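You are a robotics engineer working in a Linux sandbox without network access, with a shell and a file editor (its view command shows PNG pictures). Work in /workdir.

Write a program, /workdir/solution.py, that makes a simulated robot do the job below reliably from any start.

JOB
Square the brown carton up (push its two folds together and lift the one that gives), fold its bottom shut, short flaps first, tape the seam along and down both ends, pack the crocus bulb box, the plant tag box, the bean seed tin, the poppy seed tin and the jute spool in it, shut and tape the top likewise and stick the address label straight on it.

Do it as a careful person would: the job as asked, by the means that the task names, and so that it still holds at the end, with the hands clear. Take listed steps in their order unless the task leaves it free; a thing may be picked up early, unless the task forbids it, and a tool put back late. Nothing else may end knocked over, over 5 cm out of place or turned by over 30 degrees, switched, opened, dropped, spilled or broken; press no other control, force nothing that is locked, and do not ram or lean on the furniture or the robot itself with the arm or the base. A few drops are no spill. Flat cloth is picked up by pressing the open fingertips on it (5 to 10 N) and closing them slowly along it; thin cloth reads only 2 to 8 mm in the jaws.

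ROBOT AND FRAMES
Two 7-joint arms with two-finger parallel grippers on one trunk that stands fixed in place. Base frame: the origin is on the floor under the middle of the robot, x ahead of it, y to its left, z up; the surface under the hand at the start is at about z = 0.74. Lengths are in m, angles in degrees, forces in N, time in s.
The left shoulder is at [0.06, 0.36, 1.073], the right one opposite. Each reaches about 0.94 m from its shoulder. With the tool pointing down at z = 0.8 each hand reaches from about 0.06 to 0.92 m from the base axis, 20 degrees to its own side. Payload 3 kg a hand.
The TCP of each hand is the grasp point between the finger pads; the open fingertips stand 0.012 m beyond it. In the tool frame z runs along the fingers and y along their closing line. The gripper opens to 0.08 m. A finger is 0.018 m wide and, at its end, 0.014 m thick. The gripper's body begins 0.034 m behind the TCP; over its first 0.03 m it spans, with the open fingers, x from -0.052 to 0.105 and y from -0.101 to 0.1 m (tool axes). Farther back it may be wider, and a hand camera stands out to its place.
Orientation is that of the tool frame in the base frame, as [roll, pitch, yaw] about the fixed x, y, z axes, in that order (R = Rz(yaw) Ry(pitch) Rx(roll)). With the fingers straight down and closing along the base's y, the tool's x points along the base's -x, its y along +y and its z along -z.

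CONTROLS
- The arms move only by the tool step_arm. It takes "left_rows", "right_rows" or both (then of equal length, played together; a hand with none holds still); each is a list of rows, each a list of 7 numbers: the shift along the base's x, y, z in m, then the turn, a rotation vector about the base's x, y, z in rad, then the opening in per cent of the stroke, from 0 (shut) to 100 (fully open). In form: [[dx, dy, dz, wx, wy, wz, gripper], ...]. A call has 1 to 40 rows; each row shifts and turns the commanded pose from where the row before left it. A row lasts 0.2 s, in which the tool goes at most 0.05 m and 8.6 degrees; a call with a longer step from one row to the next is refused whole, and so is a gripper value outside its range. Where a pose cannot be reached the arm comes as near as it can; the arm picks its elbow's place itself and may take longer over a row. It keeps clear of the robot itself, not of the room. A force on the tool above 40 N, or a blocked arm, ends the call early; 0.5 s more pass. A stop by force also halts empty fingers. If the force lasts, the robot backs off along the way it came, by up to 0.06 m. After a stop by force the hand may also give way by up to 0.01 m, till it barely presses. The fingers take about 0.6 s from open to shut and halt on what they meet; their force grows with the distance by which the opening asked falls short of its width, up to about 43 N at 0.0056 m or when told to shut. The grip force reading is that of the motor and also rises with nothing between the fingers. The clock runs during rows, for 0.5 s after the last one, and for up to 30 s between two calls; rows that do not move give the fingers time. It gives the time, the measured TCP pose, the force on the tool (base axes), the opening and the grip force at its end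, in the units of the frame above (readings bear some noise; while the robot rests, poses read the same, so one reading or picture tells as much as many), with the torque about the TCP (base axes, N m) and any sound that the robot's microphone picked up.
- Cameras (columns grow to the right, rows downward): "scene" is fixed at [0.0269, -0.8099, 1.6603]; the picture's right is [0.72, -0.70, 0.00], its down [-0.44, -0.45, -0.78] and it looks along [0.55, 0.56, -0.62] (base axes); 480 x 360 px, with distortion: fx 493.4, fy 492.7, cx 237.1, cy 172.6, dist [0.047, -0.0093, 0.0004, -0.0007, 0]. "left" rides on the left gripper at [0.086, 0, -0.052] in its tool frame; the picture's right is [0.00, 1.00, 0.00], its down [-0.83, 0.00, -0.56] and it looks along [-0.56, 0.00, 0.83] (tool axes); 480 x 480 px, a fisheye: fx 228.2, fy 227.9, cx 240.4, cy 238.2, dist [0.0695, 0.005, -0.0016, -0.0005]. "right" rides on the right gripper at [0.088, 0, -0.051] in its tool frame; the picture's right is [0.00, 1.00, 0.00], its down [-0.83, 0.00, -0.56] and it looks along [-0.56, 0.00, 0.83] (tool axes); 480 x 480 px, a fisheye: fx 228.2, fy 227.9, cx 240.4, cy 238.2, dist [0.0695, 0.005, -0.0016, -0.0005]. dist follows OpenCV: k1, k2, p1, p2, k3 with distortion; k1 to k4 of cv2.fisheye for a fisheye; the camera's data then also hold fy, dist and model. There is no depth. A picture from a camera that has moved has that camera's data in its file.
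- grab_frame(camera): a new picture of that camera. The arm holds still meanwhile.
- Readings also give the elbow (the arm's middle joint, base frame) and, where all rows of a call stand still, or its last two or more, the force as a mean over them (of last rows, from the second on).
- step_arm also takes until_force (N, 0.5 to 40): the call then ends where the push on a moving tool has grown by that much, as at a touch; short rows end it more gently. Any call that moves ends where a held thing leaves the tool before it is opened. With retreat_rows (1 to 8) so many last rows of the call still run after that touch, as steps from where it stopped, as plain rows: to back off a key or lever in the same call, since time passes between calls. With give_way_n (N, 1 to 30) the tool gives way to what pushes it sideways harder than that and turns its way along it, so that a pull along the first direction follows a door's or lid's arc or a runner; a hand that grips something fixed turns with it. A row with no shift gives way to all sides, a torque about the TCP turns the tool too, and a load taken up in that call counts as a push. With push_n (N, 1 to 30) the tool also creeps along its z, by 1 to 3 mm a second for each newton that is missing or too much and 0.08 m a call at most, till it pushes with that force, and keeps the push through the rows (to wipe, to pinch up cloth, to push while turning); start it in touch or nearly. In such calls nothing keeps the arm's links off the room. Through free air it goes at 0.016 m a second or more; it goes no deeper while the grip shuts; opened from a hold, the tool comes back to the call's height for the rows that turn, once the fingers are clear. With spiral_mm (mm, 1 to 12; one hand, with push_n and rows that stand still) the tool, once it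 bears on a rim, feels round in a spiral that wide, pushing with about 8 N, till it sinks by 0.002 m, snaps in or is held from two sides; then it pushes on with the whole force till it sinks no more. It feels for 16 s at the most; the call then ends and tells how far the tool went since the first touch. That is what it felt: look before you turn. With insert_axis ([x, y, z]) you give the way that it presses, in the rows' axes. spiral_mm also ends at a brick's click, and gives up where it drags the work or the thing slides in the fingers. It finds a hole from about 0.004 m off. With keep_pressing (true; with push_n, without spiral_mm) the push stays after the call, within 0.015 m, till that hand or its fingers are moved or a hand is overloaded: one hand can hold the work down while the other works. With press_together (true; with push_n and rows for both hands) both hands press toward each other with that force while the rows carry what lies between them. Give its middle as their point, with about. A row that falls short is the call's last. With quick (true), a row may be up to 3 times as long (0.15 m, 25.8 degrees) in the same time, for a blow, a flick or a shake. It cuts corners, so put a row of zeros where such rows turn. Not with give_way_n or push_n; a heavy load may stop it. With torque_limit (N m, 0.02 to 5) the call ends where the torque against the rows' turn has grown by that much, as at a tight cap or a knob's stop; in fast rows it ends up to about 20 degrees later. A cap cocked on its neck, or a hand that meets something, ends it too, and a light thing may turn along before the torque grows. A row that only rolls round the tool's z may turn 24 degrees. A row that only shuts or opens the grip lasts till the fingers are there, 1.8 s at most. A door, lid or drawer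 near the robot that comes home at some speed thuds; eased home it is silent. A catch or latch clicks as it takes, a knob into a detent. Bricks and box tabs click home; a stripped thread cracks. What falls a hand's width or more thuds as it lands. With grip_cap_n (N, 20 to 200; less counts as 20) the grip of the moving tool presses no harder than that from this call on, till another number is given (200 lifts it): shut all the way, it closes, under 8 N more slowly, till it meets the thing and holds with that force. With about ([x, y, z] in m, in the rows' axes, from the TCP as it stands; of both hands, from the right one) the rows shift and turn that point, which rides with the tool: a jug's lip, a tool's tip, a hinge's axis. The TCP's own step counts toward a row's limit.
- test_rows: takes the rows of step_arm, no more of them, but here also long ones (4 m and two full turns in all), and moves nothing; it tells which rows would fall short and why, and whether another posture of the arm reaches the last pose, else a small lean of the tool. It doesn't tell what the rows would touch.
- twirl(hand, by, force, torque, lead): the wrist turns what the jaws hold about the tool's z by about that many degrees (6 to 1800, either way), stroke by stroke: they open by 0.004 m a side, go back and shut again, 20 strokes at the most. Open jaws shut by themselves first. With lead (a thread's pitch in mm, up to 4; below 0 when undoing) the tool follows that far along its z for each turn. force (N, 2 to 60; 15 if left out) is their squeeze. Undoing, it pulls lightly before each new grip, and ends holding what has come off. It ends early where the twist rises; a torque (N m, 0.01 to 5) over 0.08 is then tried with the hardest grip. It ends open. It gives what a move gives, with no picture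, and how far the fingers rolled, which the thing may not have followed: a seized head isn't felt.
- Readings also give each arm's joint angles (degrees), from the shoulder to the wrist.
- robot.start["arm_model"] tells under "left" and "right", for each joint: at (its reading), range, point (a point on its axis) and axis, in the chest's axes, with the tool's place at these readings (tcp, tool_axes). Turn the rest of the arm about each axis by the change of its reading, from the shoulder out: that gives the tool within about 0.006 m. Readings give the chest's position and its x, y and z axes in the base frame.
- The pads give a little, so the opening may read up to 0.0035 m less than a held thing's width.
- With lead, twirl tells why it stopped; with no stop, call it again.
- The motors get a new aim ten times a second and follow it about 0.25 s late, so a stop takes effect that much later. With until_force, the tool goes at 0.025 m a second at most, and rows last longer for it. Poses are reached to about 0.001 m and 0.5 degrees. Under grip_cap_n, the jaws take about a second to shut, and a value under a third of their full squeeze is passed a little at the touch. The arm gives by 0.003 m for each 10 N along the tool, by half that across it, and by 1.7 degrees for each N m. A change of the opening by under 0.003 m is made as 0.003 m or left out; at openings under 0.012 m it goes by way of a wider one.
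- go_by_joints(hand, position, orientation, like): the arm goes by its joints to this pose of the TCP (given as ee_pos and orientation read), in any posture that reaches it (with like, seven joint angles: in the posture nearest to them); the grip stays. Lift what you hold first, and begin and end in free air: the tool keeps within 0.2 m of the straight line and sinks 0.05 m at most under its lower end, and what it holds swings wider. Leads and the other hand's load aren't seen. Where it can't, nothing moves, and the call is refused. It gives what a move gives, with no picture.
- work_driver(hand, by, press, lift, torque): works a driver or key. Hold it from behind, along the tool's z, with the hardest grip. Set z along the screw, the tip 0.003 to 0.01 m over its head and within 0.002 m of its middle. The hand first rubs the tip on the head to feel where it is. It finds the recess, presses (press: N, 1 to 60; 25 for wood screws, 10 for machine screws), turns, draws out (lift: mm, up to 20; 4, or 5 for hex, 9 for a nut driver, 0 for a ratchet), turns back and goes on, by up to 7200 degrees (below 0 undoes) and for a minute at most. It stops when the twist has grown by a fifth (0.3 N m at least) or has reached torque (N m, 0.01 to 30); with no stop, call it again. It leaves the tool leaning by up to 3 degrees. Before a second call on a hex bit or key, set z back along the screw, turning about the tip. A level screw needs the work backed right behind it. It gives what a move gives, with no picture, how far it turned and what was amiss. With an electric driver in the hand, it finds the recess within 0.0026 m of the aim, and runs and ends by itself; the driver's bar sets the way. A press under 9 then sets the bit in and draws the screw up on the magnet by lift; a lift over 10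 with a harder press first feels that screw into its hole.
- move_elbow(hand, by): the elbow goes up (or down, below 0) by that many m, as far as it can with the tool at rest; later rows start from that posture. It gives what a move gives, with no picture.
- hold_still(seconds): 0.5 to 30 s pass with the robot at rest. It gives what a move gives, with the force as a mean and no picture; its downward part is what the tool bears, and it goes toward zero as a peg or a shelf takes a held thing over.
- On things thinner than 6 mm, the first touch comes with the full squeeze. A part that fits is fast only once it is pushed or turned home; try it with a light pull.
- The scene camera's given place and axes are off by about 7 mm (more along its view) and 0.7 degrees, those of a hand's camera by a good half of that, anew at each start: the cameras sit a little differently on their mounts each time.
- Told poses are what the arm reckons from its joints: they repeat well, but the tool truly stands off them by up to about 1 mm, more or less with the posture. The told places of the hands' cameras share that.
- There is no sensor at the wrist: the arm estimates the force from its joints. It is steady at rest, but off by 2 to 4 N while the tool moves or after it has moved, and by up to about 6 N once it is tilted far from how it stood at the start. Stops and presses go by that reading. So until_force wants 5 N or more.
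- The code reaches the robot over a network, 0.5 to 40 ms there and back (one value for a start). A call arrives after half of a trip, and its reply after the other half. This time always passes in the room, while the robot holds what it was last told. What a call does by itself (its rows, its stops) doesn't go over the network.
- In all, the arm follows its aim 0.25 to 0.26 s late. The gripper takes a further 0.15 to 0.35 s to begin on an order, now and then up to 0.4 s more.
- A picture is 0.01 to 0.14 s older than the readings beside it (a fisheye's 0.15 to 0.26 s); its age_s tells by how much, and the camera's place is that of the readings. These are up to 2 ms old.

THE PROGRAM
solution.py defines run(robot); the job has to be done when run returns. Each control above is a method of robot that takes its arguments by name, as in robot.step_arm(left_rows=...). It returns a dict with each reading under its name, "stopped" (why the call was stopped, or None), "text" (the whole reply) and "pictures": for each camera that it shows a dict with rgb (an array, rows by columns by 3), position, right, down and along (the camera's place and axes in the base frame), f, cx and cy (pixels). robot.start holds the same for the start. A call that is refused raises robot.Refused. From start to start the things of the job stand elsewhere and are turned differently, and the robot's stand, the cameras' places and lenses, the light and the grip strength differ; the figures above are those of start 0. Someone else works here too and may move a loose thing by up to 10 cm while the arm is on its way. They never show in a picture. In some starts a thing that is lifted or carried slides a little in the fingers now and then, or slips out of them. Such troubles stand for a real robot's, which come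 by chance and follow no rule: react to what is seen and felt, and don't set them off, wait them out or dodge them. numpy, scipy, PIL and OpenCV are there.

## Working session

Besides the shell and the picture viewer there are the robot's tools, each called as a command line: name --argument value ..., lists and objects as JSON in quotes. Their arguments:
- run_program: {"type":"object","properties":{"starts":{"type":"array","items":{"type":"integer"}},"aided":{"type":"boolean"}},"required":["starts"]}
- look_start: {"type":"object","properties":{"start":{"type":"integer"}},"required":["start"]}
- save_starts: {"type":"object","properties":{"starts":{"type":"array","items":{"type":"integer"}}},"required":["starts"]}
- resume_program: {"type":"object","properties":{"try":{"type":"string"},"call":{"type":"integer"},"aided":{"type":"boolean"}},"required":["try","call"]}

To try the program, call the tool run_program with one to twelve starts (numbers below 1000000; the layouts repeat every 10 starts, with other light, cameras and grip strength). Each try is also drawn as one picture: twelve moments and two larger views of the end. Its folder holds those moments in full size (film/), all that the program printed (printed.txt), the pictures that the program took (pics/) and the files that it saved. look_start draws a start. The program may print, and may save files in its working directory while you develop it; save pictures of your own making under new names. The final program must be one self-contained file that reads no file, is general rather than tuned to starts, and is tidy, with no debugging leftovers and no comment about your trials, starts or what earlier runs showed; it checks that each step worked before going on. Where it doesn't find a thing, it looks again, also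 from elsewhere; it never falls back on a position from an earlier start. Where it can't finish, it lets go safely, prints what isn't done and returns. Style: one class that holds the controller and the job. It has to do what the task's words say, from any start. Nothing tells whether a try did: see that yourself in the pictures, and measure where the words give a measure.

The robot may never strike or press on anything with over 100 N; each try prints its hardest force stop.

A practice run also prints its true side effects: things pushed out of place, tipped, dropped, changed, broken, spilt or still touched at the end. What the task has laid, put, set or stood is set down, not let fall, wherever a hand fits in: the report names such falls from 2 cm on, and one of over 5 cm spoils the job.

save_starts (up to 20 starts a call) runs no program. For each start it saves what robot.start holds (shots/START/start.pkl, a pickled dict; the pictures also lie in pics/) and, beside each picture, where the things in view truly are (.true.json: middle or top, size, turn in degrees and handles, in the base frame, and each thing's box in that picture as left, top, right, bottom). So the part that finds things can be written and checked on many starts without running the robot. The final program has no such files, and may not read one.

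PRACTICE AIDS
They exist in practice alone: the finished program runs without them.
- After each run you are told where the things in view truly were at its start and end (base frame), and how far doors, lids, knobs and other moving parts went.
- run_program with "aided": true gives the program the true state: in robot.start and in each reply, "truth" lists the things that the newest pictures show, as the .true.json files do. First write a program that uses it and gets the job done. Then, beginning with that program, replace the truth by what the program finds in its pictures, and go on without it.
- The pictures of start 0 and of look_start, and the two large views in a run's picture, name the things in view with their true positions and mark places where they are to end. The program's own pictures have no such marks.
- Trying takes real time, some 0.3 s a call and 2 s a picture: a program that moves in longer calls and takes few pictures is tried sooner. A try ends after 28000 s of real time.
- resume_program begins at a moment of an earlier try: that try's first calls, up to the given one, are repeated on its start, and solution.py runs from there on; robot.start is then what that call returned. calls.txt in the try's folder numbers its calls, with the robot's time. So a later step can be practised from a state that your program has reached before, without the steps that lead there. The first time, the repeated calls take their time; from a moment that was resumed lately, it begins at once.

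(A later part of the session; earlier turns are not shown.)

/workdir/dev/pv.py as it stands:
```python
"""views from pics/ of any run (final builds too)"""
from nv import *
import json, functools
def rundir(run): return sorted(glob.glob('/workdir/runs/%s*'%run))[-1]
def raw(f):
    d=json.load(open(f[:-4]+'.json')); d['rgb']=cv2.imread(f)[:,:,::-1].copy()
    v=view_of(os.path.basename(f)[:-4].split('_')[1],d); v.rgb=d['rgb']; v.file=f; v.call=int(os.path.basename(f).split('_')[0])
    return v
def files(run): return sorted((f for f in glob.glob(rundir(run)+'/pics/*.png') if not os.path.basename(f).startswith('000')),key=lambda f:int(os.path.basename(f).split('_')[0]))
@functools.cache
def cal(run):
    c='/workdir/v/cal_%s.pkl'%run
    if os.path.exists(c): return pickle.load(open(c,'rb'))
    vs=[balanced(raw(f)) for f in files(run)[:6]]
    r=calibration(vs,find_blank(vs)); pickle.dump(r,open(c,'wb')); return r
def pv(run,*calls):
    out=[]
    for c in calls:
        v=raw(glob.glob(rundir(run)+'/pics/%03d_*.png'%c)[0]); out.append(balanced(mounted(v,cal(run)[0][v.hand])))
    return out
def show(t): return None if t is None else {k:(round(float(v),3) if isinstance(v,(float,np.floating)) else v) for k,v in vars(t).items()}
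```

run_program --starts '[74,75,76,77,78,79,80,81,82,83]'

```text
start 74: the program ran to its end; ended at 1170 s after 574 calls; force stops 0; side effects: none; picture: runs/109_start74/film.png
truly, at the start (base frame, m): brown carton middle [0.744, -0.136, 0.742], turned -94.0 degrees; crocus bulb box middle [0.707, 0.041, 0.76], turned 19.0 degrees; brown carton inside top [0.699, -0.133, 0.818], turned -94.0 degrees; plant tag box middle [0.678, 0.152, 0.752], turned -76.0 degrees; bean seed tin middle [0.766, 0.197, 0.756], turned -2.0 degrees; poppy seed tin middle [0.799, 0.102, 0.754], turned 127.0 degrees; jute spool middle [0.936, -0.211, 0.76], turned -64.0 degrees; address label middle [0.919, -0.361, 0.815], turned -93.0 degrees; brown carton back bottom flap middle [0.645, -0.28, 0.751], turned to 0.0 degrees (shut 90.0, open 0.0); brown carton back wall middle [0.734, -0.286, 0.751], turned to 178.0 degrees (shut 90.0, open 0.0); brown carton front bottom flap middle [0.655, -0.13, 0.742], turned to 0.0 degrees (shut 90.0, open 0.0); brown carton left bottom flap middle [0.661, -0.095, 0.748], turned to 0.0 degrees (shut 90.0, open 0.0); brown carton back top flap middle [0.822, -0.292, 0.751], turned to 0.0 degrees (shut 90.0, open 0.0); green tape gun middle [0.748, -0.545, 0.769], turned 13.0 degrees; brown carton left wall middle [0.746, -0.101, 0.748], turned to 2.0 degrees (shut 90.0, open 0.0); brown carton front top flap middle [0.832, -0.142, 0.742], turned to 0.0 degrees (shut 90.0, open 0.0)
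truly, at the end (base frame, m): brown carton middle [0.614, -0.213, 0.792], turned 164.0 degrees; address label middle [0.632, -0.136, 0.845], turned -107.0 degrees; brown carton back top flap middle [0.644, -0.102, 0.843], turned to 90.3 degrees (shut 90.0, open 0.0); brown carton front top flap middle [0.624, -0.176, 0.843], turned to 90.2 degrees (shut 90.0, open 0.0); brown carton right top flap middle [0.564, -0.118, 0.839], turned to 90.0 degrees (shut 90.0, open 0.0); brown carton left top flap middle [0.705, -0.16, 0.839], turned to 90.0 degrees (shut 90.0, open 0.0); brown carton back wall middle [0.655, -0.065, 0.792], turned to 90.8 degrees (shut 90.0, open 0.0); brown carton right wall middle [0.527, -0.108, 0.792], turned to 89.2 degrees (shut 90.0, open 0.0); brown carton left wall middle [0.742, -0.17, 0.792], turned to 89.2 degrees (shut 90.0, open 0.0); green tape gun middle [0.749, -0.544, 0.769], turned 14.0 degrees; label feeder middle [0.945, -0.363, 0.777], turned -93.0 degrees
truly, parts that move: brown carton back bottom flap turns from 90 (shut) to 0 (open) degrees: 0 at the start, -61.8 to 90.4 on the way, 90.1 at the end; brown carton back wall turns from 90 (shut) to 0 (open) degrees: 178 at the start, 46.4 to 178 on the way, 90.8 at the end; brown carton front bottom flap turns from 90 (shut) to 0 (open) degrees: 0 at the start, -61.5 to 90.4 on the way, 90 at the end; brown carton left bottom flap turns from 90 (shut) to 0 (open) degrees: 0 at the start, 0 to 151.9 on the way, 89.7 at the end; brown carton back top flap turns from 90 (shut) to 0 (open) degrees: 0 at the start, -72.5 to 90.3 on the way, 90.3 at the end; brown carton left wall turns from 90 (shut) to 0 (open) degrees: 2 at the start, 2 to 133.6 on the way, 89.2 at the end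; brown carton front top flap turns from 90 (shut) to 0 (open) degrees: 0 at the start, -73.9 to 90.3 on the way, 90.2 at the end; brown carton left top flap turns from 90 (shut) to 0 (open) degrees: 0 at the start, 0 to 143 on the way, 90 at the end
clear lane: a move ended early (stopped in row 4 (left hand): the held thing left the tool; the commanded pose is now the measured one)
pack one: a move ended early (stopped in row 11 (left hand): the held thing left the tool; the commanded pose is now the measured one)
tape seam: a move ended early (stopped in row 6 (right hand): the held thing left the tool; the commanded pose is now the measured one)
tape seam: a move ended early (stopped in row 4 (right hand): the held thing left the tool; the commanded pose is now the measured one)

start 75: the program ran to its end; ended at 949 s after 448 calls; force stops 0; side effects: none; picture: runs/109_start75/film.png
truly, at the start (base frame, m): brown carton middle [0.635, -0.119, 0.742], turned -66.0 degrees; crocus bulb box middle [0.643, 0.08, 0.76], turned -179.0 degrees; brown carton inside top [0.594, -0.138, 0.818], turned -66.0 degrees; plant tag box middle [0.828, -0.049, 0.752], turned -72.0 degrees; bean seed tin middle [0.626, 0.33, 0.756], turned -91.0 degrees; poppy seed tin middle [0.715, 0.177, 0.754], turned 58.0 degrees; jute spool middle [0.775, 0.098, 0.76], turned -141.0 degrees; address label middle [0.947, -0.299, 0.815], turned -102.0 degrees; brown carton back bottom flap middle [0.615, -0.292, 0.751], turned to 0.0 degrees (shut 90.0, open 0.0); brown carton back wall middle [0.696, -0.257, 0.751], turned to 178.0 degrees (shut 90.0, open 0.0); brown carton front bottom flap middle [0.554, -0.155, 0.742], turned to 0.0 degrees (shut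 90.0, open 0.0); brown carton back top flap middle [0.777, -0.221, 0.751], turned to 0.0 degrees (shut 90.0, open 0.0); brown carton left bottom flap middle [0.543, -0.122, 0.748], turned to 0.0 degrees (shut 90.0, open 0.0); brown carton left wall middle [0.621, -0.087, 0.748], turned to 2.0 degrees (shut 90.0, open 0.0); green tape gun middle [0.833, -0.498, 0.769], turned -15.0 degrees; brown carton front top flap middle [0.716, -0.083, 0.742], turned to 0.0 degrees (shut 90.0, open 0.0)
truly, at the end (base frame, m): brown carton middle [0.635, -0.16, 0.792], turned 164.0 degrees; address label middle [0.653, -0.083, 0.845], turned -107.0 degrees; brown carton front top flap middle [0.645, -0.124, 0.843], turned to 90.2 degrees (shut 90.0, open 0.0); brown carton back top flap middle [0.666, -0.049, 0.843], turned to 90.3 degrees (shut 90.0, open 0.0); brown carton right top flap middle [0.585, -0.066, 0.839], turned to 90.0 degrees (shut 90.0, open 0.0); brown carton left top flap middle [0.726, -0.106, 0.839], turned to 90.0 degrees (shut 90.0, open 0.0); brown carton back wall middle [0.676, -0.012, 0.792], turned to 90.3 degrees (shut 90.0, open 0.0); brown carton right wall middle [0.548, -0.056, 0.792], turned to 89.7 degrees (shut 90.0, open 0.0); brown carton left wall middle [0.763, -0.117, 0.792], turned to 89.7 degrees (shut 90.0, open 0.0); label feeder middle [0.972, -0.304, 0.777], turned -102.0 degrees; green tape gun middle [0.836, -0.499, 0.769], turned -15.0 degrees
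truly, parts that move: brown carton back bottom flap turns from 90 (shut) to 0 (open) degrees: 0 at the start, -61.9 to 90.4 on the way, 90 at the end; brown carton back wall turns from 90 (shut) to 0 (open) degrees: 178 at the start, 46.5 to 178 on the way, 90.3 at the end; brown carton front bottom flap turns from 90 (shut) to 0 (open) degrees: 0 at the start, -61.4 to 90.4 on the way, 90 at the end; brown carton back top flap turns from 90 (shut) to 0 (open) degrees: 0 at the start, -76.5 to 90.3 on the way, 90.3 at the end; brown carton left bottom flap turns from 90 (shut) to 0 (open) degrees: 0 at the start, 0 to 149.9 on the way, 89.7 at the end; brown carton left wall turns from 90 (shut) to 0 (open) degrees: 2 at the start, 2 to 133.5 on the way, 89.7 at the end; brown carton front top flap turns from 90 (shut) to 0 (open) degrees: 0 at the start, -77 to 90.3 on the way, 90.2 at the end; brown carton left top flap turns from 90 (shut) to 0 (open) degrees: 0 at the start, 0 to 144.9 on the way, 90 at the end

start 76: the program ran to its end; ended at 955 s after 449 calls; force stops 0; side effects: none; picture: runs/109_start76/film.png
truly, at the start (base frame, m): brown carton middle [0.626, -0.173, 0.742], turned -84.0 degrees; crocus bulb box middle [0.869, -0.008, 0.76], turned -49.0 degrees; brown carton inside top [0.582, -0.178, 0.818], turned -84.0 degrees; plant tag box middle [0.745, 0.189, 0.752], turned 18.0 degrees; bean seed tin middle [0.597, 0.163, 0.756], turned 68.0 degrees; poppy seed tin middle [0.841, 0.138, 0.754], turned 164.0 degrees; jute spool middle [0.836, -0.171, 0.76], turned 46.0 degrees; address label middle [0.922, -0.396, 0.815], turned -90.0 degrees; brown carton back bottom flap middle [0.554, -0.332, 0.751],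 turned to 0.0 degrees (shut 90.0, open 0.0); brown carton back wall middle [0.642, -0.322, 0.751], turned to 178.0 degrees (shut 90.0, open 0.0); brown carton front bottom flap middle [0.538, -0.183, 0.742], turned to 0.0 degrees (shut 90.0, open 0.0); brown carton back top flap middle [0.731, -0.312, 0.751], turned to 0.0 degrees (shut 90.0, open 0.0); brown carton left bottom flap middle [0.538, -0.147, 0.748], turned to 0.0 degrees (shut 90.0, open 0.0); brown carton left wall middle [0.622, -0.138, 0.748], turned to 2.0 degrees (shut 90.0, open 0.0); brown carton front top flap middle [0.714, -0.163, 0.742], turned to 0.0 degrees (shut 90.0, open 0.0); brown carton left top flap middle [0.707, -0.129, 0.748], turned to 0.0 degrees (shut 90.0, open 0.0)
truly, at the end (base frame, m): brown carton middle [0.621, -0.216, 0.792], turned 164.0 degrees; address label middle [0.638, -0.14, 0.845], turned -106.0 degrees; brown carton back top flap middle [0.65, -0.104, 0.843], turned to 90.3 degrees (shut 90.0, open 0.0); brown carton front top flap middle [0.631, -0.179, 0.843], turned to 90.2 degrees (shut 90.0, open 0.0); brown carton right top flap middle [0.57, -0.121, 0.839], turned to 90.0 degrees (shut 90.0, open 0.0); brown carton left top flap middle [0.711, -0.162, 0.839], turned to 90.0 degrees (shut 90.0, open 0.0); brown carton back wall middle [0.66, -0.067, 0.792], turned to 91.0 degrees (shut 90.0, open 0.0); brown carton right wall middle [0.533, -0.112, 0.792], turned to 89.0 degrees (shut 90.0, open 0.0); brown carton left wall middle [0.748, -0.172, 0.792], turned to 89.0 degrees (shut 90.0, open 0.0); label feeder middle [0.948, -0.396, 0.777], turned -90.0 degrees; green tape gun middle [0.736, -0.615, 0.769], turned -7.0 degrees
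truly, parts that move: brown carton back bottom flap turns from 90 (shut) to 0 (open) degrees: 0 at the start, -61.9 to 90.4 on the way, 90 at the end; brown carton back wall turns from 90 (shut) to 0 (open) degrees: 178 at the start, 46.8 to 178 on the way, 91 at the end; brown carton front bottom flap turns from 90 (shut) to 0 (open) degrees: 0 at the start, -61.7 to 90.4 on the way, 90 at the end; brown carton back top flap turns from 90 (shut) to 0 (open) degrees: 0 at the start, -70.4 to 90.3 on the way, 90.3 at the end; brown carton left bottom flap turns from 90 (shut) to 0 (open) degrees: 0 at the start, 0 to 150.2 on the way, 89.7 at the end; brown carton left wall turns from 90 (shut) to 0 (open) degrees: 2 at the start, 2 to 133.2 on the way, 89 at the end; brown carton front top flap turns from 90 (shut) to 0 (open) degrees: 0 at the start, -75.8 to 90.3 on the way, 90.2 at the end; brown carton left top flap turns from 90 (shut) to 0 (open) degrees: 0 at the start, 0 to 146.7 on the way, 90 at the end

start 77: the program ran to its end; ended at 915 s after 432 calls; force stops 0; side effects: none; picture: runs/109_start77/film.png
truly, at the start (base frame, m): brown carton middle [0.621, -0.095, 0.742], turned -82.0 degrees; crocus bulb box middle [0.828, 0.226, 0.76], turned -88.0 degrees; brown carton inside top [0.577, -0.101, 0.818], turned -82.0 degrees; plant tag box middle [0.606, 0.366, 0.752], turned 104.0 degrees; bean seed tin middle [0.665, 0.198, 0.756], turned -24.0 degrees; poppy seed tin middle [0.735, 0.117, 0.754], turned -90.0 degrees; jute spool middle [0.892, -0.155, 0.76], turned 35.0 degrees; address label middle [0.935, -0.281, 0.815], turned -84.0 degrees; brown carton front bottom flap middle [0.533, -0.107, 0.742],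 turned to 0.0 degrees (shut 90.0, open 0.0); brown carton back bottom flap middle [0.554, -0.256, 0.751], turned to 0.0 degrees (shut 90.0, open 0.0); brown carton left bottom flap middle [0.532, -0.072, 0.748], turned to 0.0 degrees (shut 90.0, open 0.0); brown carton back wall middle [0.642, -0.243, 0.751], turned to 178.0 degrees (shut 90.0, open 0.0); brown carton left wall middle [0.616, -0.06, 0.748], turned to 2.0 degrees (shut 90.0, open 0.0); brown carton left top flap middle [0.7, -0.049, 0.748], turned to 0.0 degrees (shut 90.0, open 0.0); brown carton front top flap middle [0.709, -0.083, 0.742], turned to 0.0 degrees (shut 90.0, open 0.0); brown carton back top flap middle [0.73, -0.231, 0.751], turned to 0.0 degrees (shut 90.0, open 0.0)
truly, at the end (base frame, m): brown carton middle [0.635, -0.141, 0.792], turned 165.0 degrees; address label middle [0.652, -0.064, 0.845], turned -106.0 degrees; brown carton front top flap middle [0.645, -0.104, 0.843], turned to 90.2 degrees (shut 90.0, open 0.0); brown carton back top flap middle [0.663, -0.029, 0.843], turned to 90.3 degrees (shut 90.0, open 0.0); brown carton right top flap middle [0.583, -0.047, 0.839], turned to 90.0 degrees (shut 90.0, open 0.0); brown carton left top flap middle [0.725, -0.087, 0.839], turned to 90.0 degrees (shut 90.0, open 0.0); brown carton back wall middle [0.673, 0.008, 0.792], turned to 90.9 degrees (shut 90.0, open 0.0); brown carton right wall middle [0.546, -0.037, 0.792], turned to 89.1 degrees (shut 90.0, open 0.0); brown carton left wall middle [0.762, -0.096, 0.792], turned to 89.1 degrees (shut 90.0, open 0.0); label feeder middle [0.961, -0.278, 0.777], turned -84.0 degrees; carton leaflet middle [1.002, 0.156, 0.873], turned -91.0 degrees; green tape gun middle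 [0.756, -0.497, 0.769], turned 7.0 degrees
truly, parts that move: brown carton front bottom flap turns from 90 (shut) to 0 (open) degrees: 0 at the start, -61.2 to 90.5 on the way, 90 at the end; brown carton back bottom flap turns from 90 (shut) to 0 (open) degrees: 0 at the start, -61.7 to 90.4 on the way, 90 at the end; brown carton left bottom flap turns from 90 (shut) to 0 (open) degrees: 0 at the start, 0 to 152.7 on the way, 89.7 at the end; brown carton back wall turns from 90 (shut) to 0 (open) degrees: 178 at the start, 46.6 to 178 on the way, 90.9 at the end; brown carton left wall turns from 90 (shut) to 0 (open) degrees: 2 at the start, 2 to 133.4 on the way, 89.1 at the end; brown carton left top flap turns from 90 (shut) to 0 (open) degrees: 0 at the start, 0 to 146.1 on the way, 90 at the end; brown carton front top flap turns from 90 (shut) to 0 (open) degrees: 0 at the start, -76 to 90.3 on the way, 90.2 at the end; brown carton back top flap turns from 90 (shut) to 0 (open) degrees: 0 at the start, -72.1 to 90.3 on the way, 90.3 at the end

start 78: the program ran to its end; ended at 959 s after 450 calls; force stops 0; side effects: none; picture: runs/109_start78/film.png
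truly, at the start (base frame, m): brown carton middle [0.744, -0.077, 0.742], turned -83.0 degrees; crocus bulb box middle [0.64, 0.165, 0.76], turned 43.0 degrees; brown carton inside top [0.699, -0.083, 0.818], turned -83.0 degrees; plant tag box middle [0.777, 0.121, 0.752], turned -81.0 degrees; bean seed tin middle [0.897, 0.138, 0.756], turned 4.0 degrees; poppy seed tin middle [0.793, 0.271, 0.754], turned -57.0 degrees; jute spool middle [0.58, 0.055, 0.76], turned 91.0 degrees; address label middle [0.955, -0.297, 0.815], turned -117.0 degrees; brown carton back bottom flap middle [0.674, -0.237, 0.751], turned to 0.0 degrees (shut 90.0, open 0.0); brown carton right bottom flap middle [0.682, -0.271, 0.744], turned to -0.0 degrees (shut 90.0, open 0.0); brown carton front bottom flap middle [0.655, -0.088, 0.742], turned to 0.0 degrees (shut 90.0, open 0.0); brown carton left bottom flap middle [0.655, -0.053, 0.748], turned to 0.0 degrees (shut 90.0, open 0.0); brown carton back wall middle [0.762, -0.226, 0.751], turned to 178.0 degrees (shut 90.0, open 0.0); brown carton right wall middle [0.766, -0.261, 0.744], turned to 2.0 degrees (shut 90.0, open 0.0); brown carton left wall middle [0.739, -0.043, 0.748], turned to 2.0 degrees (shut 90.0, open 0.0)
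truly, at the end (base frame, m): brown carton middle [0.649, -0.118, 0.792], turned 163.0 degrees; address label middle [0.671, -0.045, 0.845], turned -108.0 degrees; brown carton back top flap middle [0.681, -0.007, 0.843], turned to 90.3 degrees (shut 90.0, open 0.0); brown carton front top flap middle [0.66, -0.082, 0.843], turned to 90.3 degrees (shut 90.0, open 0.0); brown carton right top flap middle [0.6, -0.023, 0.839], turned to 90.0 degrees (shut 90.0, open 0.0); brown carton left top flap middle [0.741, -0.066, 0.839], turned to 90.0 degrees (shut 90.0, open 0.0); brown carton back wall middle [0.693, 0.029, 0.792], turned to 90.4 degrees (shut 90.0, open 0.0); brown carton right wall middle [0.564, -0.012, 0.792], turned to 89.6 degrees (shut 90.0, open 0.0); brown carton left wall middle [0.778, -0.077, 0.792], turned to 89.6 degrees (shut 90.0, open 0.0); label feeder middle [0.979, -0.308, 0.777], turned -117.0 degrees
truly, parts that move: brown carton back bottom flap turns from 90 (shut) to 0 (open) degrees: 0 at the start, -61.5 to 90.5 on the way, 90 at the end; brown carton right bottom flap turns from 90 (shut) to 0 (open) degrees: -0 at the start, -0 to 143.2 on the way, 89.7 at the end; brown carton front bottom flap turns from 90 (shut) to 0 (open) degrees: 0 at the start, -61.5 to 90.5 on the way, 90 at the end; brown carton left bottom flap turns from 90 (shut) to 0 (open) degrees: 0 at the start, 0 to 153.4 on the way, 89.7 at the end; brown carton back wall turns from 90 (shut) to 0 (open) degrees: 178 at the start, 45.7 to 178 on the way, 90.4 at the end; brown carton right wall turns from 90 (shut) to 0 (open) degrees: 2 at the start, 2 to 134.3 on the way, 89.6 at the end; brown carton left wall turns from 90 (shut) to 0 (open) degrees: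 2 at the start, 2 to 134.3 on the way, 89.6 at the end; brown carton left top flap turns from 90 (shut) to 0 (open) degrees: 0 at the start, 0 to 146.1 on the way, 90 at the end

start 79: the program ran to its end; ended at 962 s after 448 calls; force stops 0; side effects: none; picture: runs/109_start79/film.png
truly, at the start (base frame, m): brown carton middle [0.728, 0.07, 0.742], turned -106.0 degrees; crocus bulb box middle [0.93, 0.217, 0.76], turned 172.0 degrees; brown carton inside top [0.685, 0.082, 0.818], turned -106.0 degrees; plant tag box middle [0.613, 0.383, 0.752], turned 63.0 degrees; bean seed tin middle [0.562, 0.209, 0.756], turned 5.0 degrees; poppy seed tin middle [0.842, 0.354, 0.754], turned -168.0 degrees; jute spool middle [0.721, 0.302, 0.76], turned -94.0 degrees; address label middle [0.903, -0.228, 0.815], turned -92.0 degrees; brown carton back bottom flap middle [0.603, -0.05, 0.751], turned to 0.0 degrees (shut 90.0, open 0.0); brown carton right bottom flap middle [0.597, -0.085, 0.744], turned to -0.0 degrees (shut 90.0, open 0.0); brown carton back wall middle [0.688, -0.074, 0.751], turned to 178.0 degrees (shut 90.0, open 0.0); brown carton front bottom flap middle [0.643, 0.094, 0.742], turned to 0.0 degrees (shut 90.0, open 0.0); brown carton left bottom flap middle [0.656, 0.127, 0.748], turned to 0.0 degrees (shut 90.0, open 0.0); brown carton back top flap middle [0.774, -0.098, 0.751], turned to 0.0 degrees (shut 90.0, open 0.0); brown carton left wall middle [0.738, 0.104, 0.748], turned to 2.0 degrees (shut 90.0, open 0.0); brown carton front top flap middle [0.814, 0.047, 0.742], turned to 0.0 degrees (shut 90.0, open 0.0)
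truly, at the end (base frame, m): brown carton middle [0.637, -0.106, 0.792], turned 165.0 degrees; address label middle [0.652, -0.029, 0.845], turned -106.0 degrees; brown carton back top flap middle [0.664, 0.006, 0.843], turned to 90.3 degrees (shut 90.0, open 0.0); brown carton front top flap middle [0.647, -0.069, 0.843], turned to 90.2 degrees (shut 90.0, open 0.0); brown carton left top flap middle [0.726, -0.052, 0.839], turned to 90.0 degrees (shut 90.0, open 0.0); brown carton right top flap middle [0.585, -0.011, 0.839], turned to 90.0 degrees (shut 90.0, open 0.0); brown carton back wall middle [0.674, 0.043, 0.792], turned to 91.5 degrees (shut 90.0, open 0.0); brown carton left wall middle [0.763, -0.061, 0.792], turned to 88.5 degrees (shut 90.0, open 0.0); brown carton right wall middle [0.548, -0.002, 0.792], turned to 88.5 degrees (shut 90.0, open 0.0); label feeder middle [0.929, -0.228, 0.777], turned -92.0 degrees; green tape gun middle [0.804, -0.407, 0.769], turned 11.0 degrees
truly, parts that move: brown carton back bottom flap turns from 90 (shut) to 0 (open) degrees: 0 at the start, -62.1 to 90.3 on the way, 90 at the end; brown carton right bottom flap turns from 90 (shut) to 0 (open) degrees: -0 at the start, -0.1 to 145.6 on the way, 89.8 at the end; brown carton back wall turns from 90 (shut) to 0 (open) degrees: 178 at the start, 47.6 to 178 on the way, 91.5 at the end; brown carton front bottom flap turns from 90 (shut) to 0 (open) degrees: 0 at the start, -61.7 to 90.4 on the way, 90 at the end; brown carton left bottom flap turns from 90 (shut) to 0 (open) degrees: 0 at the start, 0 to 151.3 on the way, 89.7 at the end; brown carton back top flap turns from 90 (shut) to 0 (open) degrees: 0 at the start, -69.1 to 90.3 on the way, 90.3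 at the end; brown carton left wall turns from 90 (shut) to 0 (open) degrees: 2 at the start, 2 to 132.4 on the way, 88.5 at the end; brown carton front top flap turns from 90 (shut) to 0 (open) degrees: 0 at the start, -74.7 to 90.3 on the way, 90.2 at the end

start 80: the program ran to its end; ended at 909 s after 425 calls; force stops 0; side effects: none; picture: runs/109_start80/film.png
truly, at the start (base frame, m): brown carton middle [0.654, -0.068, 0.742], turned -94.0 degrees; crocus bulb box middle [0.714, 0.326, 0.76], turned -13.0 degrees; brown carton inside top [0.61, -0.065, 0.818], turned -94.0 degrees; plant tag box middle [0.835, 0.181, 0.752], turned -32.0 degrees; bean seed tin middle [0.621, 0.165, 0.756], turned -88.0 degrees; poppy seed tin middle [0.894, 0.074, 0.754], turned -84.0 degrees; jute spool middle [0.742, 0.123, 0.76], turned 45.0 degrees; address label middle [0.91, -0.312, 0.815], turned -73.0 degrees; brown carton back wall middle [0.643, -0.218, 0.751], turned to 178.0 degrees (shut 90.0, open 0.0); brown carton back bottom flap middle [0.554, -0.211, 0.751], turned to 0.0 degrees (shut 90.0, open 0.0); brown carton right bottom flap middle [0.555, -0.246, 0.744], turned to -0.0 degrees (shut 90.0, open 0.0); brown carton right wall middle [0.64, -0.253, 0.744], turned to 2.0 degrees (shut 90.0, open 0.0); brown carton back top flap middle [0.731, -0.224, 0.751], turned to 0.0 degrees (shut 90.0, open 0.0); brown carton front bottom flap middle [0.565, -0.061, 0.742], turned to 0.0 degrees (shut 90.0, open 0.0); brown carton left bottom flap middle [0.572, -0.027, 0.748], turned to 0.0 degrees (shut 90.0, open 0.0); brown carton left wall middle [0.657, -0.033, 0.748], turned to 2.0 degrees (shut 90.0, open 0.0)
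truly, at the end (base frame, m): brown carton middle [0.623, -0.214, 0.792], turned 165.0 degrees; address label middle [0.642, -0.138, 0.845], turned -106.0 degrees; brown carton front top flap middle [0.633, -0.178, 0.843], turned to 90.2 degrees (shut 90.0, open 0.0); brown carton back top flap middle [0.654, -0.103, 0.843], turned to 90.3 degrees (shut 90.0, open 0.0); brown carton left top flap middle [0.715, -0.16, 0.839], turned to 90.0 degrees (shut 90.0, open 0.0); brown carton right top flap middle [0.572, -0.121, 0.839], turned to 90.0 degrees (shut 90.0, open 0.0); brown carton back wall middle [0.664, -0.066, 0.792], turned to 90.1 degrees (shut 90.0, open 0.0); brown carton left wall middle [0.751, -0.17, 0.792], turned to 89.9 degrees (shut 90.0, open 0.0); brown carton right wall middle [0.536, -0.111, 0.792], turned to 89.9 degrees (shut 90.0, open 0.0); green tape gun middle [0.73, -0.525, 0.769], turned 24.0 degrees; label feeder middle [0.935, -0.304, 0.777], turned -73.0 degrees
truly, parts that move: brown carton back wall turns from 90 (shut) to 0 (open) degrees: 178 at the start, 45.6 to 178 on the way, 90.1 at the end; brown carton back bottom flap turns from 90 (shut) to 0 (open) degrees: 0 at the start, -61.8 to 90.5 on the way, 90 at the end; brown carton right bottom flap turns from 90 (shut) to 0 (open) degrees: -0 at the start, -0 to 145.9 on the way, 89.7 at the end; brown carton right wall turns from 90 (shut) to 0 (open) degrees: 2 at the start, 2 to 134.4 on the way, 89.9 at the end; brown carton back top flap turns from 90 (shut) to 0 (open) degrees: 0 at the start, -74.3 to 90.3 on the way, 90.3 at the end; brown carton front bottom flap turns from 90 (shut) to 0 (open) degrees: 0 at the start, -61.1 to 90.5 on the way, 90 at the end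; brown carton left bottom flap turns from 90 (shut) to 0 (open) degrees: 0 at the start, 0 to 151 on the way, 89.7 at the end; brown carton left wall turns from 90 (shut) to 0 (open) degrees: 2 at the start, 2 to 134.4 on the way, 89.9 at the end

start 81: the program ran to its end; ended at 946 s after 440 calls; force stops 0; side effects: none; picture: runs/109_start81/film.png
truly, at the start (base frame, m): brown carton middle [0.661, -0.138, 0.742], turned -93.0 degrees; crocus bulb box middle [0.569, 0.177, 0.76], turned 48.0 degrees; brown carton inside top [0.616, -0.136, 0.818], turned -93.0 degrees; plant tag box middle [0.695, 0.247, 0.752], turned 155.0 degrees; bean seed tin middle [0.57, 0.3, 0.756], turned 150.0 degrees; poppy seed tin middle [0.88, -0.035, 0.754], turned 147.0 degrees; jute spool middle [0.861, 0.175, 0.76], turned 18.0 degrees; address label middle [0.94, -0.28, 0.815], turned -90.0 degrees; brown carton back bottom flap middle [0.564, -0.284, 0.751], turned to 0.0 degrees (shut 90.0, open 0.0); brown carton back wall middle [0.653, -0.288, 0.751], turned to 178.0 degrees (shut 90.0, open 0.0); brown carton back top flap middle [0.742, -0.292, 0.751], turned to 0.0 degrees (shut 90.0, open 0.0); green tape gun middle [0.734, -0.483, 0.769], turned 5.0 degrees; brown carton front bottom flap middle [0.572, -0.134, 0.742], turned to 0.0 degrees (shut 90.0, open 0.0); brown carton left bottom flap middle [0.577, -0.099, 0.748], turned to 0.0 degrees (shut 90.0, open 0.0); brown carton left wall middle [0.662, -0.103, 0.748], turned to 2.0 degrees (shut 90.0, open 0.0); brown carton front top flap middle [0.749, -0.143, 0.742], turned to 0.0 degrees (shut 90.0, open 0.0)
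truly, at the end (base frame, m): brown carton middle [0.633, -0.141, 0.792], turned 164.0 degrees; address label middle [0.653, -0.065, 0.845], turned -107.0 degrees; brown carton back top flap middle [0.664, -0.029, 0.843], turned to 90.3 degrees (shut 90.0, open 0.0); brown carton front top flap middle [0.644, -0.104, 0.843], turned to 90.2 degrees (shut 90.0, open 0.0); brown carton right top flap middle [0.583, -0.046, 0.839], turned to 90.0 degrees (shut 90.0, open 0.0); brown carton left top flap middle [0.725, -0.087, 0.839], turned to 90.0 degrees (shut 90.0, open 0.0); brown carton back wall middle [0.675, 0.007, 0.792], turned to 90.3 degrees (shut 90.0, open 0.0); brown carton right wall middle [0.547, -0.036, 0.792], turned to 89.7 degrees (shut 90.0, open 0.0); brown carton left wall middle [0.762, -0.097, 0.792], turned to 89.7 degrees (shut 90.0, open 0.0); green tape gun middle [0.736, -0.481, 0.769], turned 5.0 degrees; label feeder middle [0.966, -0.28, 0.777], turned -90.0 degrees
truly, parts that move: brown carton back bottom flap turns from 90 (shut) to 0 (open) degrees: 0 at the start, -61.8 to 90.4 on the way, 90 at the end; brown carton back wall turns from 90 (shut) to 0 (open) degrees: 178 at the start, 46.2 to 178 on the way, 90.3 at the end; brown carton back top flap turns from 90 (shut) to 0 (open) degrees: 0 at the start, -72 to 90.3 on the way, 90.3 at the end; brown carton front bottom flap turns from 90 (shut) to 0 (open) degrees: 0 at the start, -61.7 to 90.4 on the way, 90 at the end; brown carton left bottom flap turns from 90 (shut) to 0 (open) degrees: 0 at the start, 0 to 150.3 on the way, 89.7 at the end; brown carton left wall turns from 90 (shut) to 0 (open) degrees: 2 at the start, 2 to 133.8 on the way, 89.7 at the end; brown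 carton front top flap turns from 90 (shut) to 0 (open) degrees: 0 at the start, -76.9 to 90.3 on the way, 90.2 at the end; brown carton left top flap turns from 90 (shut) to 0 (open) degrees: 0 at the start, 0 to 145.6 on the way, 90 at the end

start 82: the program ran to its end; ended at 933 s after 443 calls; force stops 0; side effects: none; picture: runs/109_start82/film.png
truly, at the start (base frame, m): brown carton middle [0.645, -0.111, 0.742], turned -72.0 degrees; crocus bulb box middle [0.615, 0.17, 0.76], turned 87.0 degrees; brown carton inside top [0.603, -0.124, 0.818], turned -72.0 degrees; plant tag box middle [0.596, 0.262, 0.752], turned -13.0 degrees; bean seed tin middle [0.651, 0.075, 0.756], turned -45.0 degrees; poppy seed tin middle [0.698, 0.336, 0.754], turned -123.0 degrees; jute spool middle [0.859, -0.169, 0.76], turned -98.0 degrees; address label middle [0.876, -0.299, 0.815], turned -107.0 degrees; brown carton back bottom flap middle [0.607, -0.281, 0.751], turned to 0.0 degrees (shut 90.0, open 0.0); brown carton front bottom flap middle [0.561, -0.138, 0.742], turned to 0.0 degrees (shut 90.0, open 0.0); brown carton left bottom flap middle [0.554, -0.103, 0.748], turned to 0.0 degrees (shut 90.0, open 0.0); brown carton back wall middle [0.691, -0.253, 0.751], turned to 178.0 degrees (shut 90.0, open 0.0); brown carton left wall middle [0.634, -0.077, 0.748], turned to 2.0 degrees (shut 90.0, open 0.0); brown carton left top flap middle [0.715, -0.051, 0.748], turned to 0.0 degrees (shut 90.0, open 0.0); brown carton back top flap middle [0.776, -0.226, 0.751], turned to 0.0 degrees (shut 90.0, open 0.0); brown carton front top flap middle [0.73, -0.083, 0.742], turned to 0.0 degrees (shut 90.0, open 0.0)
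truly, at the end (base frame, m): brown carton middle [0.638, -0.138, 0.792], turned 165.0 degrees; address label middle [0.654, -0.061, 0.845], turned -106.0 degrees; brown carton front top flap middle [0.648, -0.102, 0.843], turned to 90.2 degrees (shut 90.0, open 0.0); brown carton back top flap middle [0.666, -0.026, 0.843], turned to 90.3 degrees (shut 90.0, open 0.0); brown carton right top flap middle [0.586, -0.044, 0.839], turned to 90.0 degrees (shut 90.0, open 0.0); brown carton left top flap middle [0.728, -0.084, 0.839], turned to 90.0 degrees (shut 90.0, open 0.0); brown carton back wall middle [0.676, 0.01, 0.792], turned to 91.0 degrees (shut 90.0, open 0.0); brown carton right wall middle [0.549, -0.034, 0.792], turned to 89.0 degrees (shut 90.0, open 0.0); brown carton left wall middle [0.765, -0.093, 0.792], turned to 89.0 degrees (shut 90.0, open 0.0); label feeder middle [0.901, -0.306, 0.777], turned -107.0 degrees; carton leaflet middle [0.997, 0.108, 0.873], turned -76.0 degrees; green tape gun middle [0.731, -0.504, 0.769], turned 21.0 degrees
truly, parts that move: brown carton back bottom flap turns from 90 (shut) to 0 (open) degrees: 0 at the start, -61.7 to 90.4 on the way, 90 at the end; brown carton front bottom flap turns from 90 (shut) to 0 (open) degrees: 0 at the start, -61.8 to 90.4 on the way, 90 at the end; brown carton left bottom flap turns from 90 (shut) to 0 (open) degrees: 0 at the start, 0 to 151.9 on the way, 89.7 at the end; brown carton back wall turns from 90 (shut) to 0 (open) degrees: 178 at the start, 46.7 to 178 on the way, 91 at the end; brown carton left wall turns from 90 (shut) to 0 (open) degrees: 2 at the start, 2 to 133.3 on the way, 89 at the end; brown carton left top flap turns from 90 (shut) to 0 (open) degrees: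 0 at the start, 0 to 146.1 on the way, 90 at the end; brown carton back top flap turns from 90 (shut) to 0 (open) degrees: 0 at the start, -71.2 to 90.3 on the way, 90.3 at the end; brown carton front top flap turns from 90 (shut) to 0 (open) degrees: 0 at the start, -78.1 to 90.3 on the way, 90.2 at the end

start 83: the program ran to its end; ended at 936 s after 439 calls; force stops 0; side effects: none; picture: runs/109_start83/film.png
truly, at the start (base frame, m): brown carton middle [0.697, -0.069, 0.742], turned -112.0 degrees; crocus bulb box middle [0.592, 0.159, 0.76], turned -44.0 degrees; brown carton inside top [0.656, -0.052, 0.818], turned -112.0 degrees; plant tag box middle [0.734, 0.127, 0.752], turned 37.0 degrees; bean seed tin middle [0.632, 0.267, 0.756], turned -31.0 degrees; poppy seed tin middle [0.78, 0.295, 0.754], turned -22.0 degrees; jute spool middle [0.895, -0.13, 0.76], turned 25.0 degrees; address label middle [0.931, -0.277, 0.815], turned -93.0 degrees; brown carton back wall middle [0.64, -0.208, 0.751], turned to 178.0 degrees (shut 90.0, open 0.0); brown carton right wall middle [0.627, -0.241, 0.744], turned to 2.0 degrees (shut 90.0, open 0.0); brown carton back top flap middle [0.723, -0.242, 0.751], turned to 0.0 degrees (shut 90.0, open 0.0); brown carton right top flap middle [0.706, -0.273, 0.744], turned to -0.0 degrees (shut 90.0, open 0.0); brown carton back bottom flap middle [0.558, -0.174, 0.751], turned to 0.0 degrees (shut 90.0, open 0.0); brown carton right bottom flap middle [0.548, -0.208, 0.744], turned to -0.0 degrees (shut 90.0, open 0.0); brown carton left bottom flap middle [0.632, -0.005, 0.748], turned to 0.0 degrees (shut 90.0, open 0.0); green tape gun middle [0.734, -0.47, 0.769], turned -1.0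 degrees
truly, at the end (base frame, m): brown carton middle [0.636, -0.143, 0.792], turned 164.0 degrees; address label middle [0.655, -0.064, 0.845], turned -106.0 degrees; brown carton back top flap middle [0.666, -0.031, 0.843], turned to 90.3 degrees (shut 90.0, open 0.0); brown carton front top flap middle [0.646, -0.106, 0.843], turned to 90.2 degrees (shut 90.0, open 0.0); brown carton right top flap middle [0.586, -0.048, 0.839], turned to 90.0 degrees (shut 90.0, open 0.0); brown carton left top flap middle [0.727, -0.089, 0.839], turned to 90.0 degrees (shut 90.0, open 0.0); brown carton back wall middle [0.677, 0.006, 0.792], turned to 90.5 degrees (shut 90.0, open 0.0); brown carton right wall middle [0.549, -0.038, 0.792], turned to 89.5 degrees (shut 90.0, open 0.0); brown carton left wall middle [0.764, -0.099, 0.792], turned to 89.5 degrees (shut 90.0, open 0.0); green tape gun middle [0.736, -0.473, 0.769], turned -1.0 degrees; label feeder middle [0.957, -0.278, 0.777], turned -93.0 degrees; carton leaflet middle [1.046, 0.154, 0.873], turned -71.0 degrees
truly, parts that move: brown carton back wall turns from 90 (shut) to 0 (open) degrees: 178 at the start, 46.3 to 178 on the way, 90.5 at the end; brown carton right wall turns from 90 (shut) to 0 (open) degrees: 2 at the start, 2 to 133.7 on the way, 89.5 at the end; brown carton back top flap turns from 90 (shut) to 0 (open) degrees: 0 at the start, -70.5 to 90.3 on the way, 90.3 at the end; brown carton right top flap turns from 90 (shut) to 0 (open) degrees: -0 at the start, -0 to 140.8 on the way, 90 at the end; brown carton back bottom flap turns from 90 (shut) to 0 (open) degrees: 0 at the start, -61.8 to 90.4 on the way, 90 at the end; brown carton right bottom flap turns from 90 (shut) to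 0 (open) degrees: -0 at the start, -0.1 to 146.9 on the way, 89.7 at the end; brown carton left bottom flap turns from 90 (shut) to 0 (open) degrees: 0 at the start, 0 to 150.6 on the way, 89.7 at the end; brown carton front bottom flap turns from 90 (shut) to 0 (open) degrees: 0 at the start, -61.8 to 90.4 on the way, 90 at the end
```

```bash
cd /workdir; cmp solution.py keep/final_109.py && cmp solution.py runs/109_start74/solution.py && echo same; for s in 74 75 76 77 78 79 80 81 82 83; do echo "$s printed $(grep -c . runs/109_start$s/printed.txt) notdone $(grep -c 'Not done' runs/109_start$s/printed.txt) pics $(ls runs/109_start$s/pics/*.png | wc -l)"; done; python3 dev/audit.py 109 74 75 76 77 78; cp v/m.png v/a1.png; python3 dev/audit.py 109 79 80 81 82 83; cp v/m.png v/a2.png
```

```text
same
74 printed 4 notdone 0 pics 118
75 printed 0 notdone 0 pics 86
76 printed 0 notdone 0 pics 84
77 printed 0 notdone 0 pics 82
78 printed 0 notdone 0 pics 88
79 printed 0 notdone 0 pics 86
80 printed 0 notdone 0 pics 82
81 printed 0 notdone 0 pics 86
82 printed 0 notdone 0 pics 84
83 printed 0 notdone 0 pics 84
```

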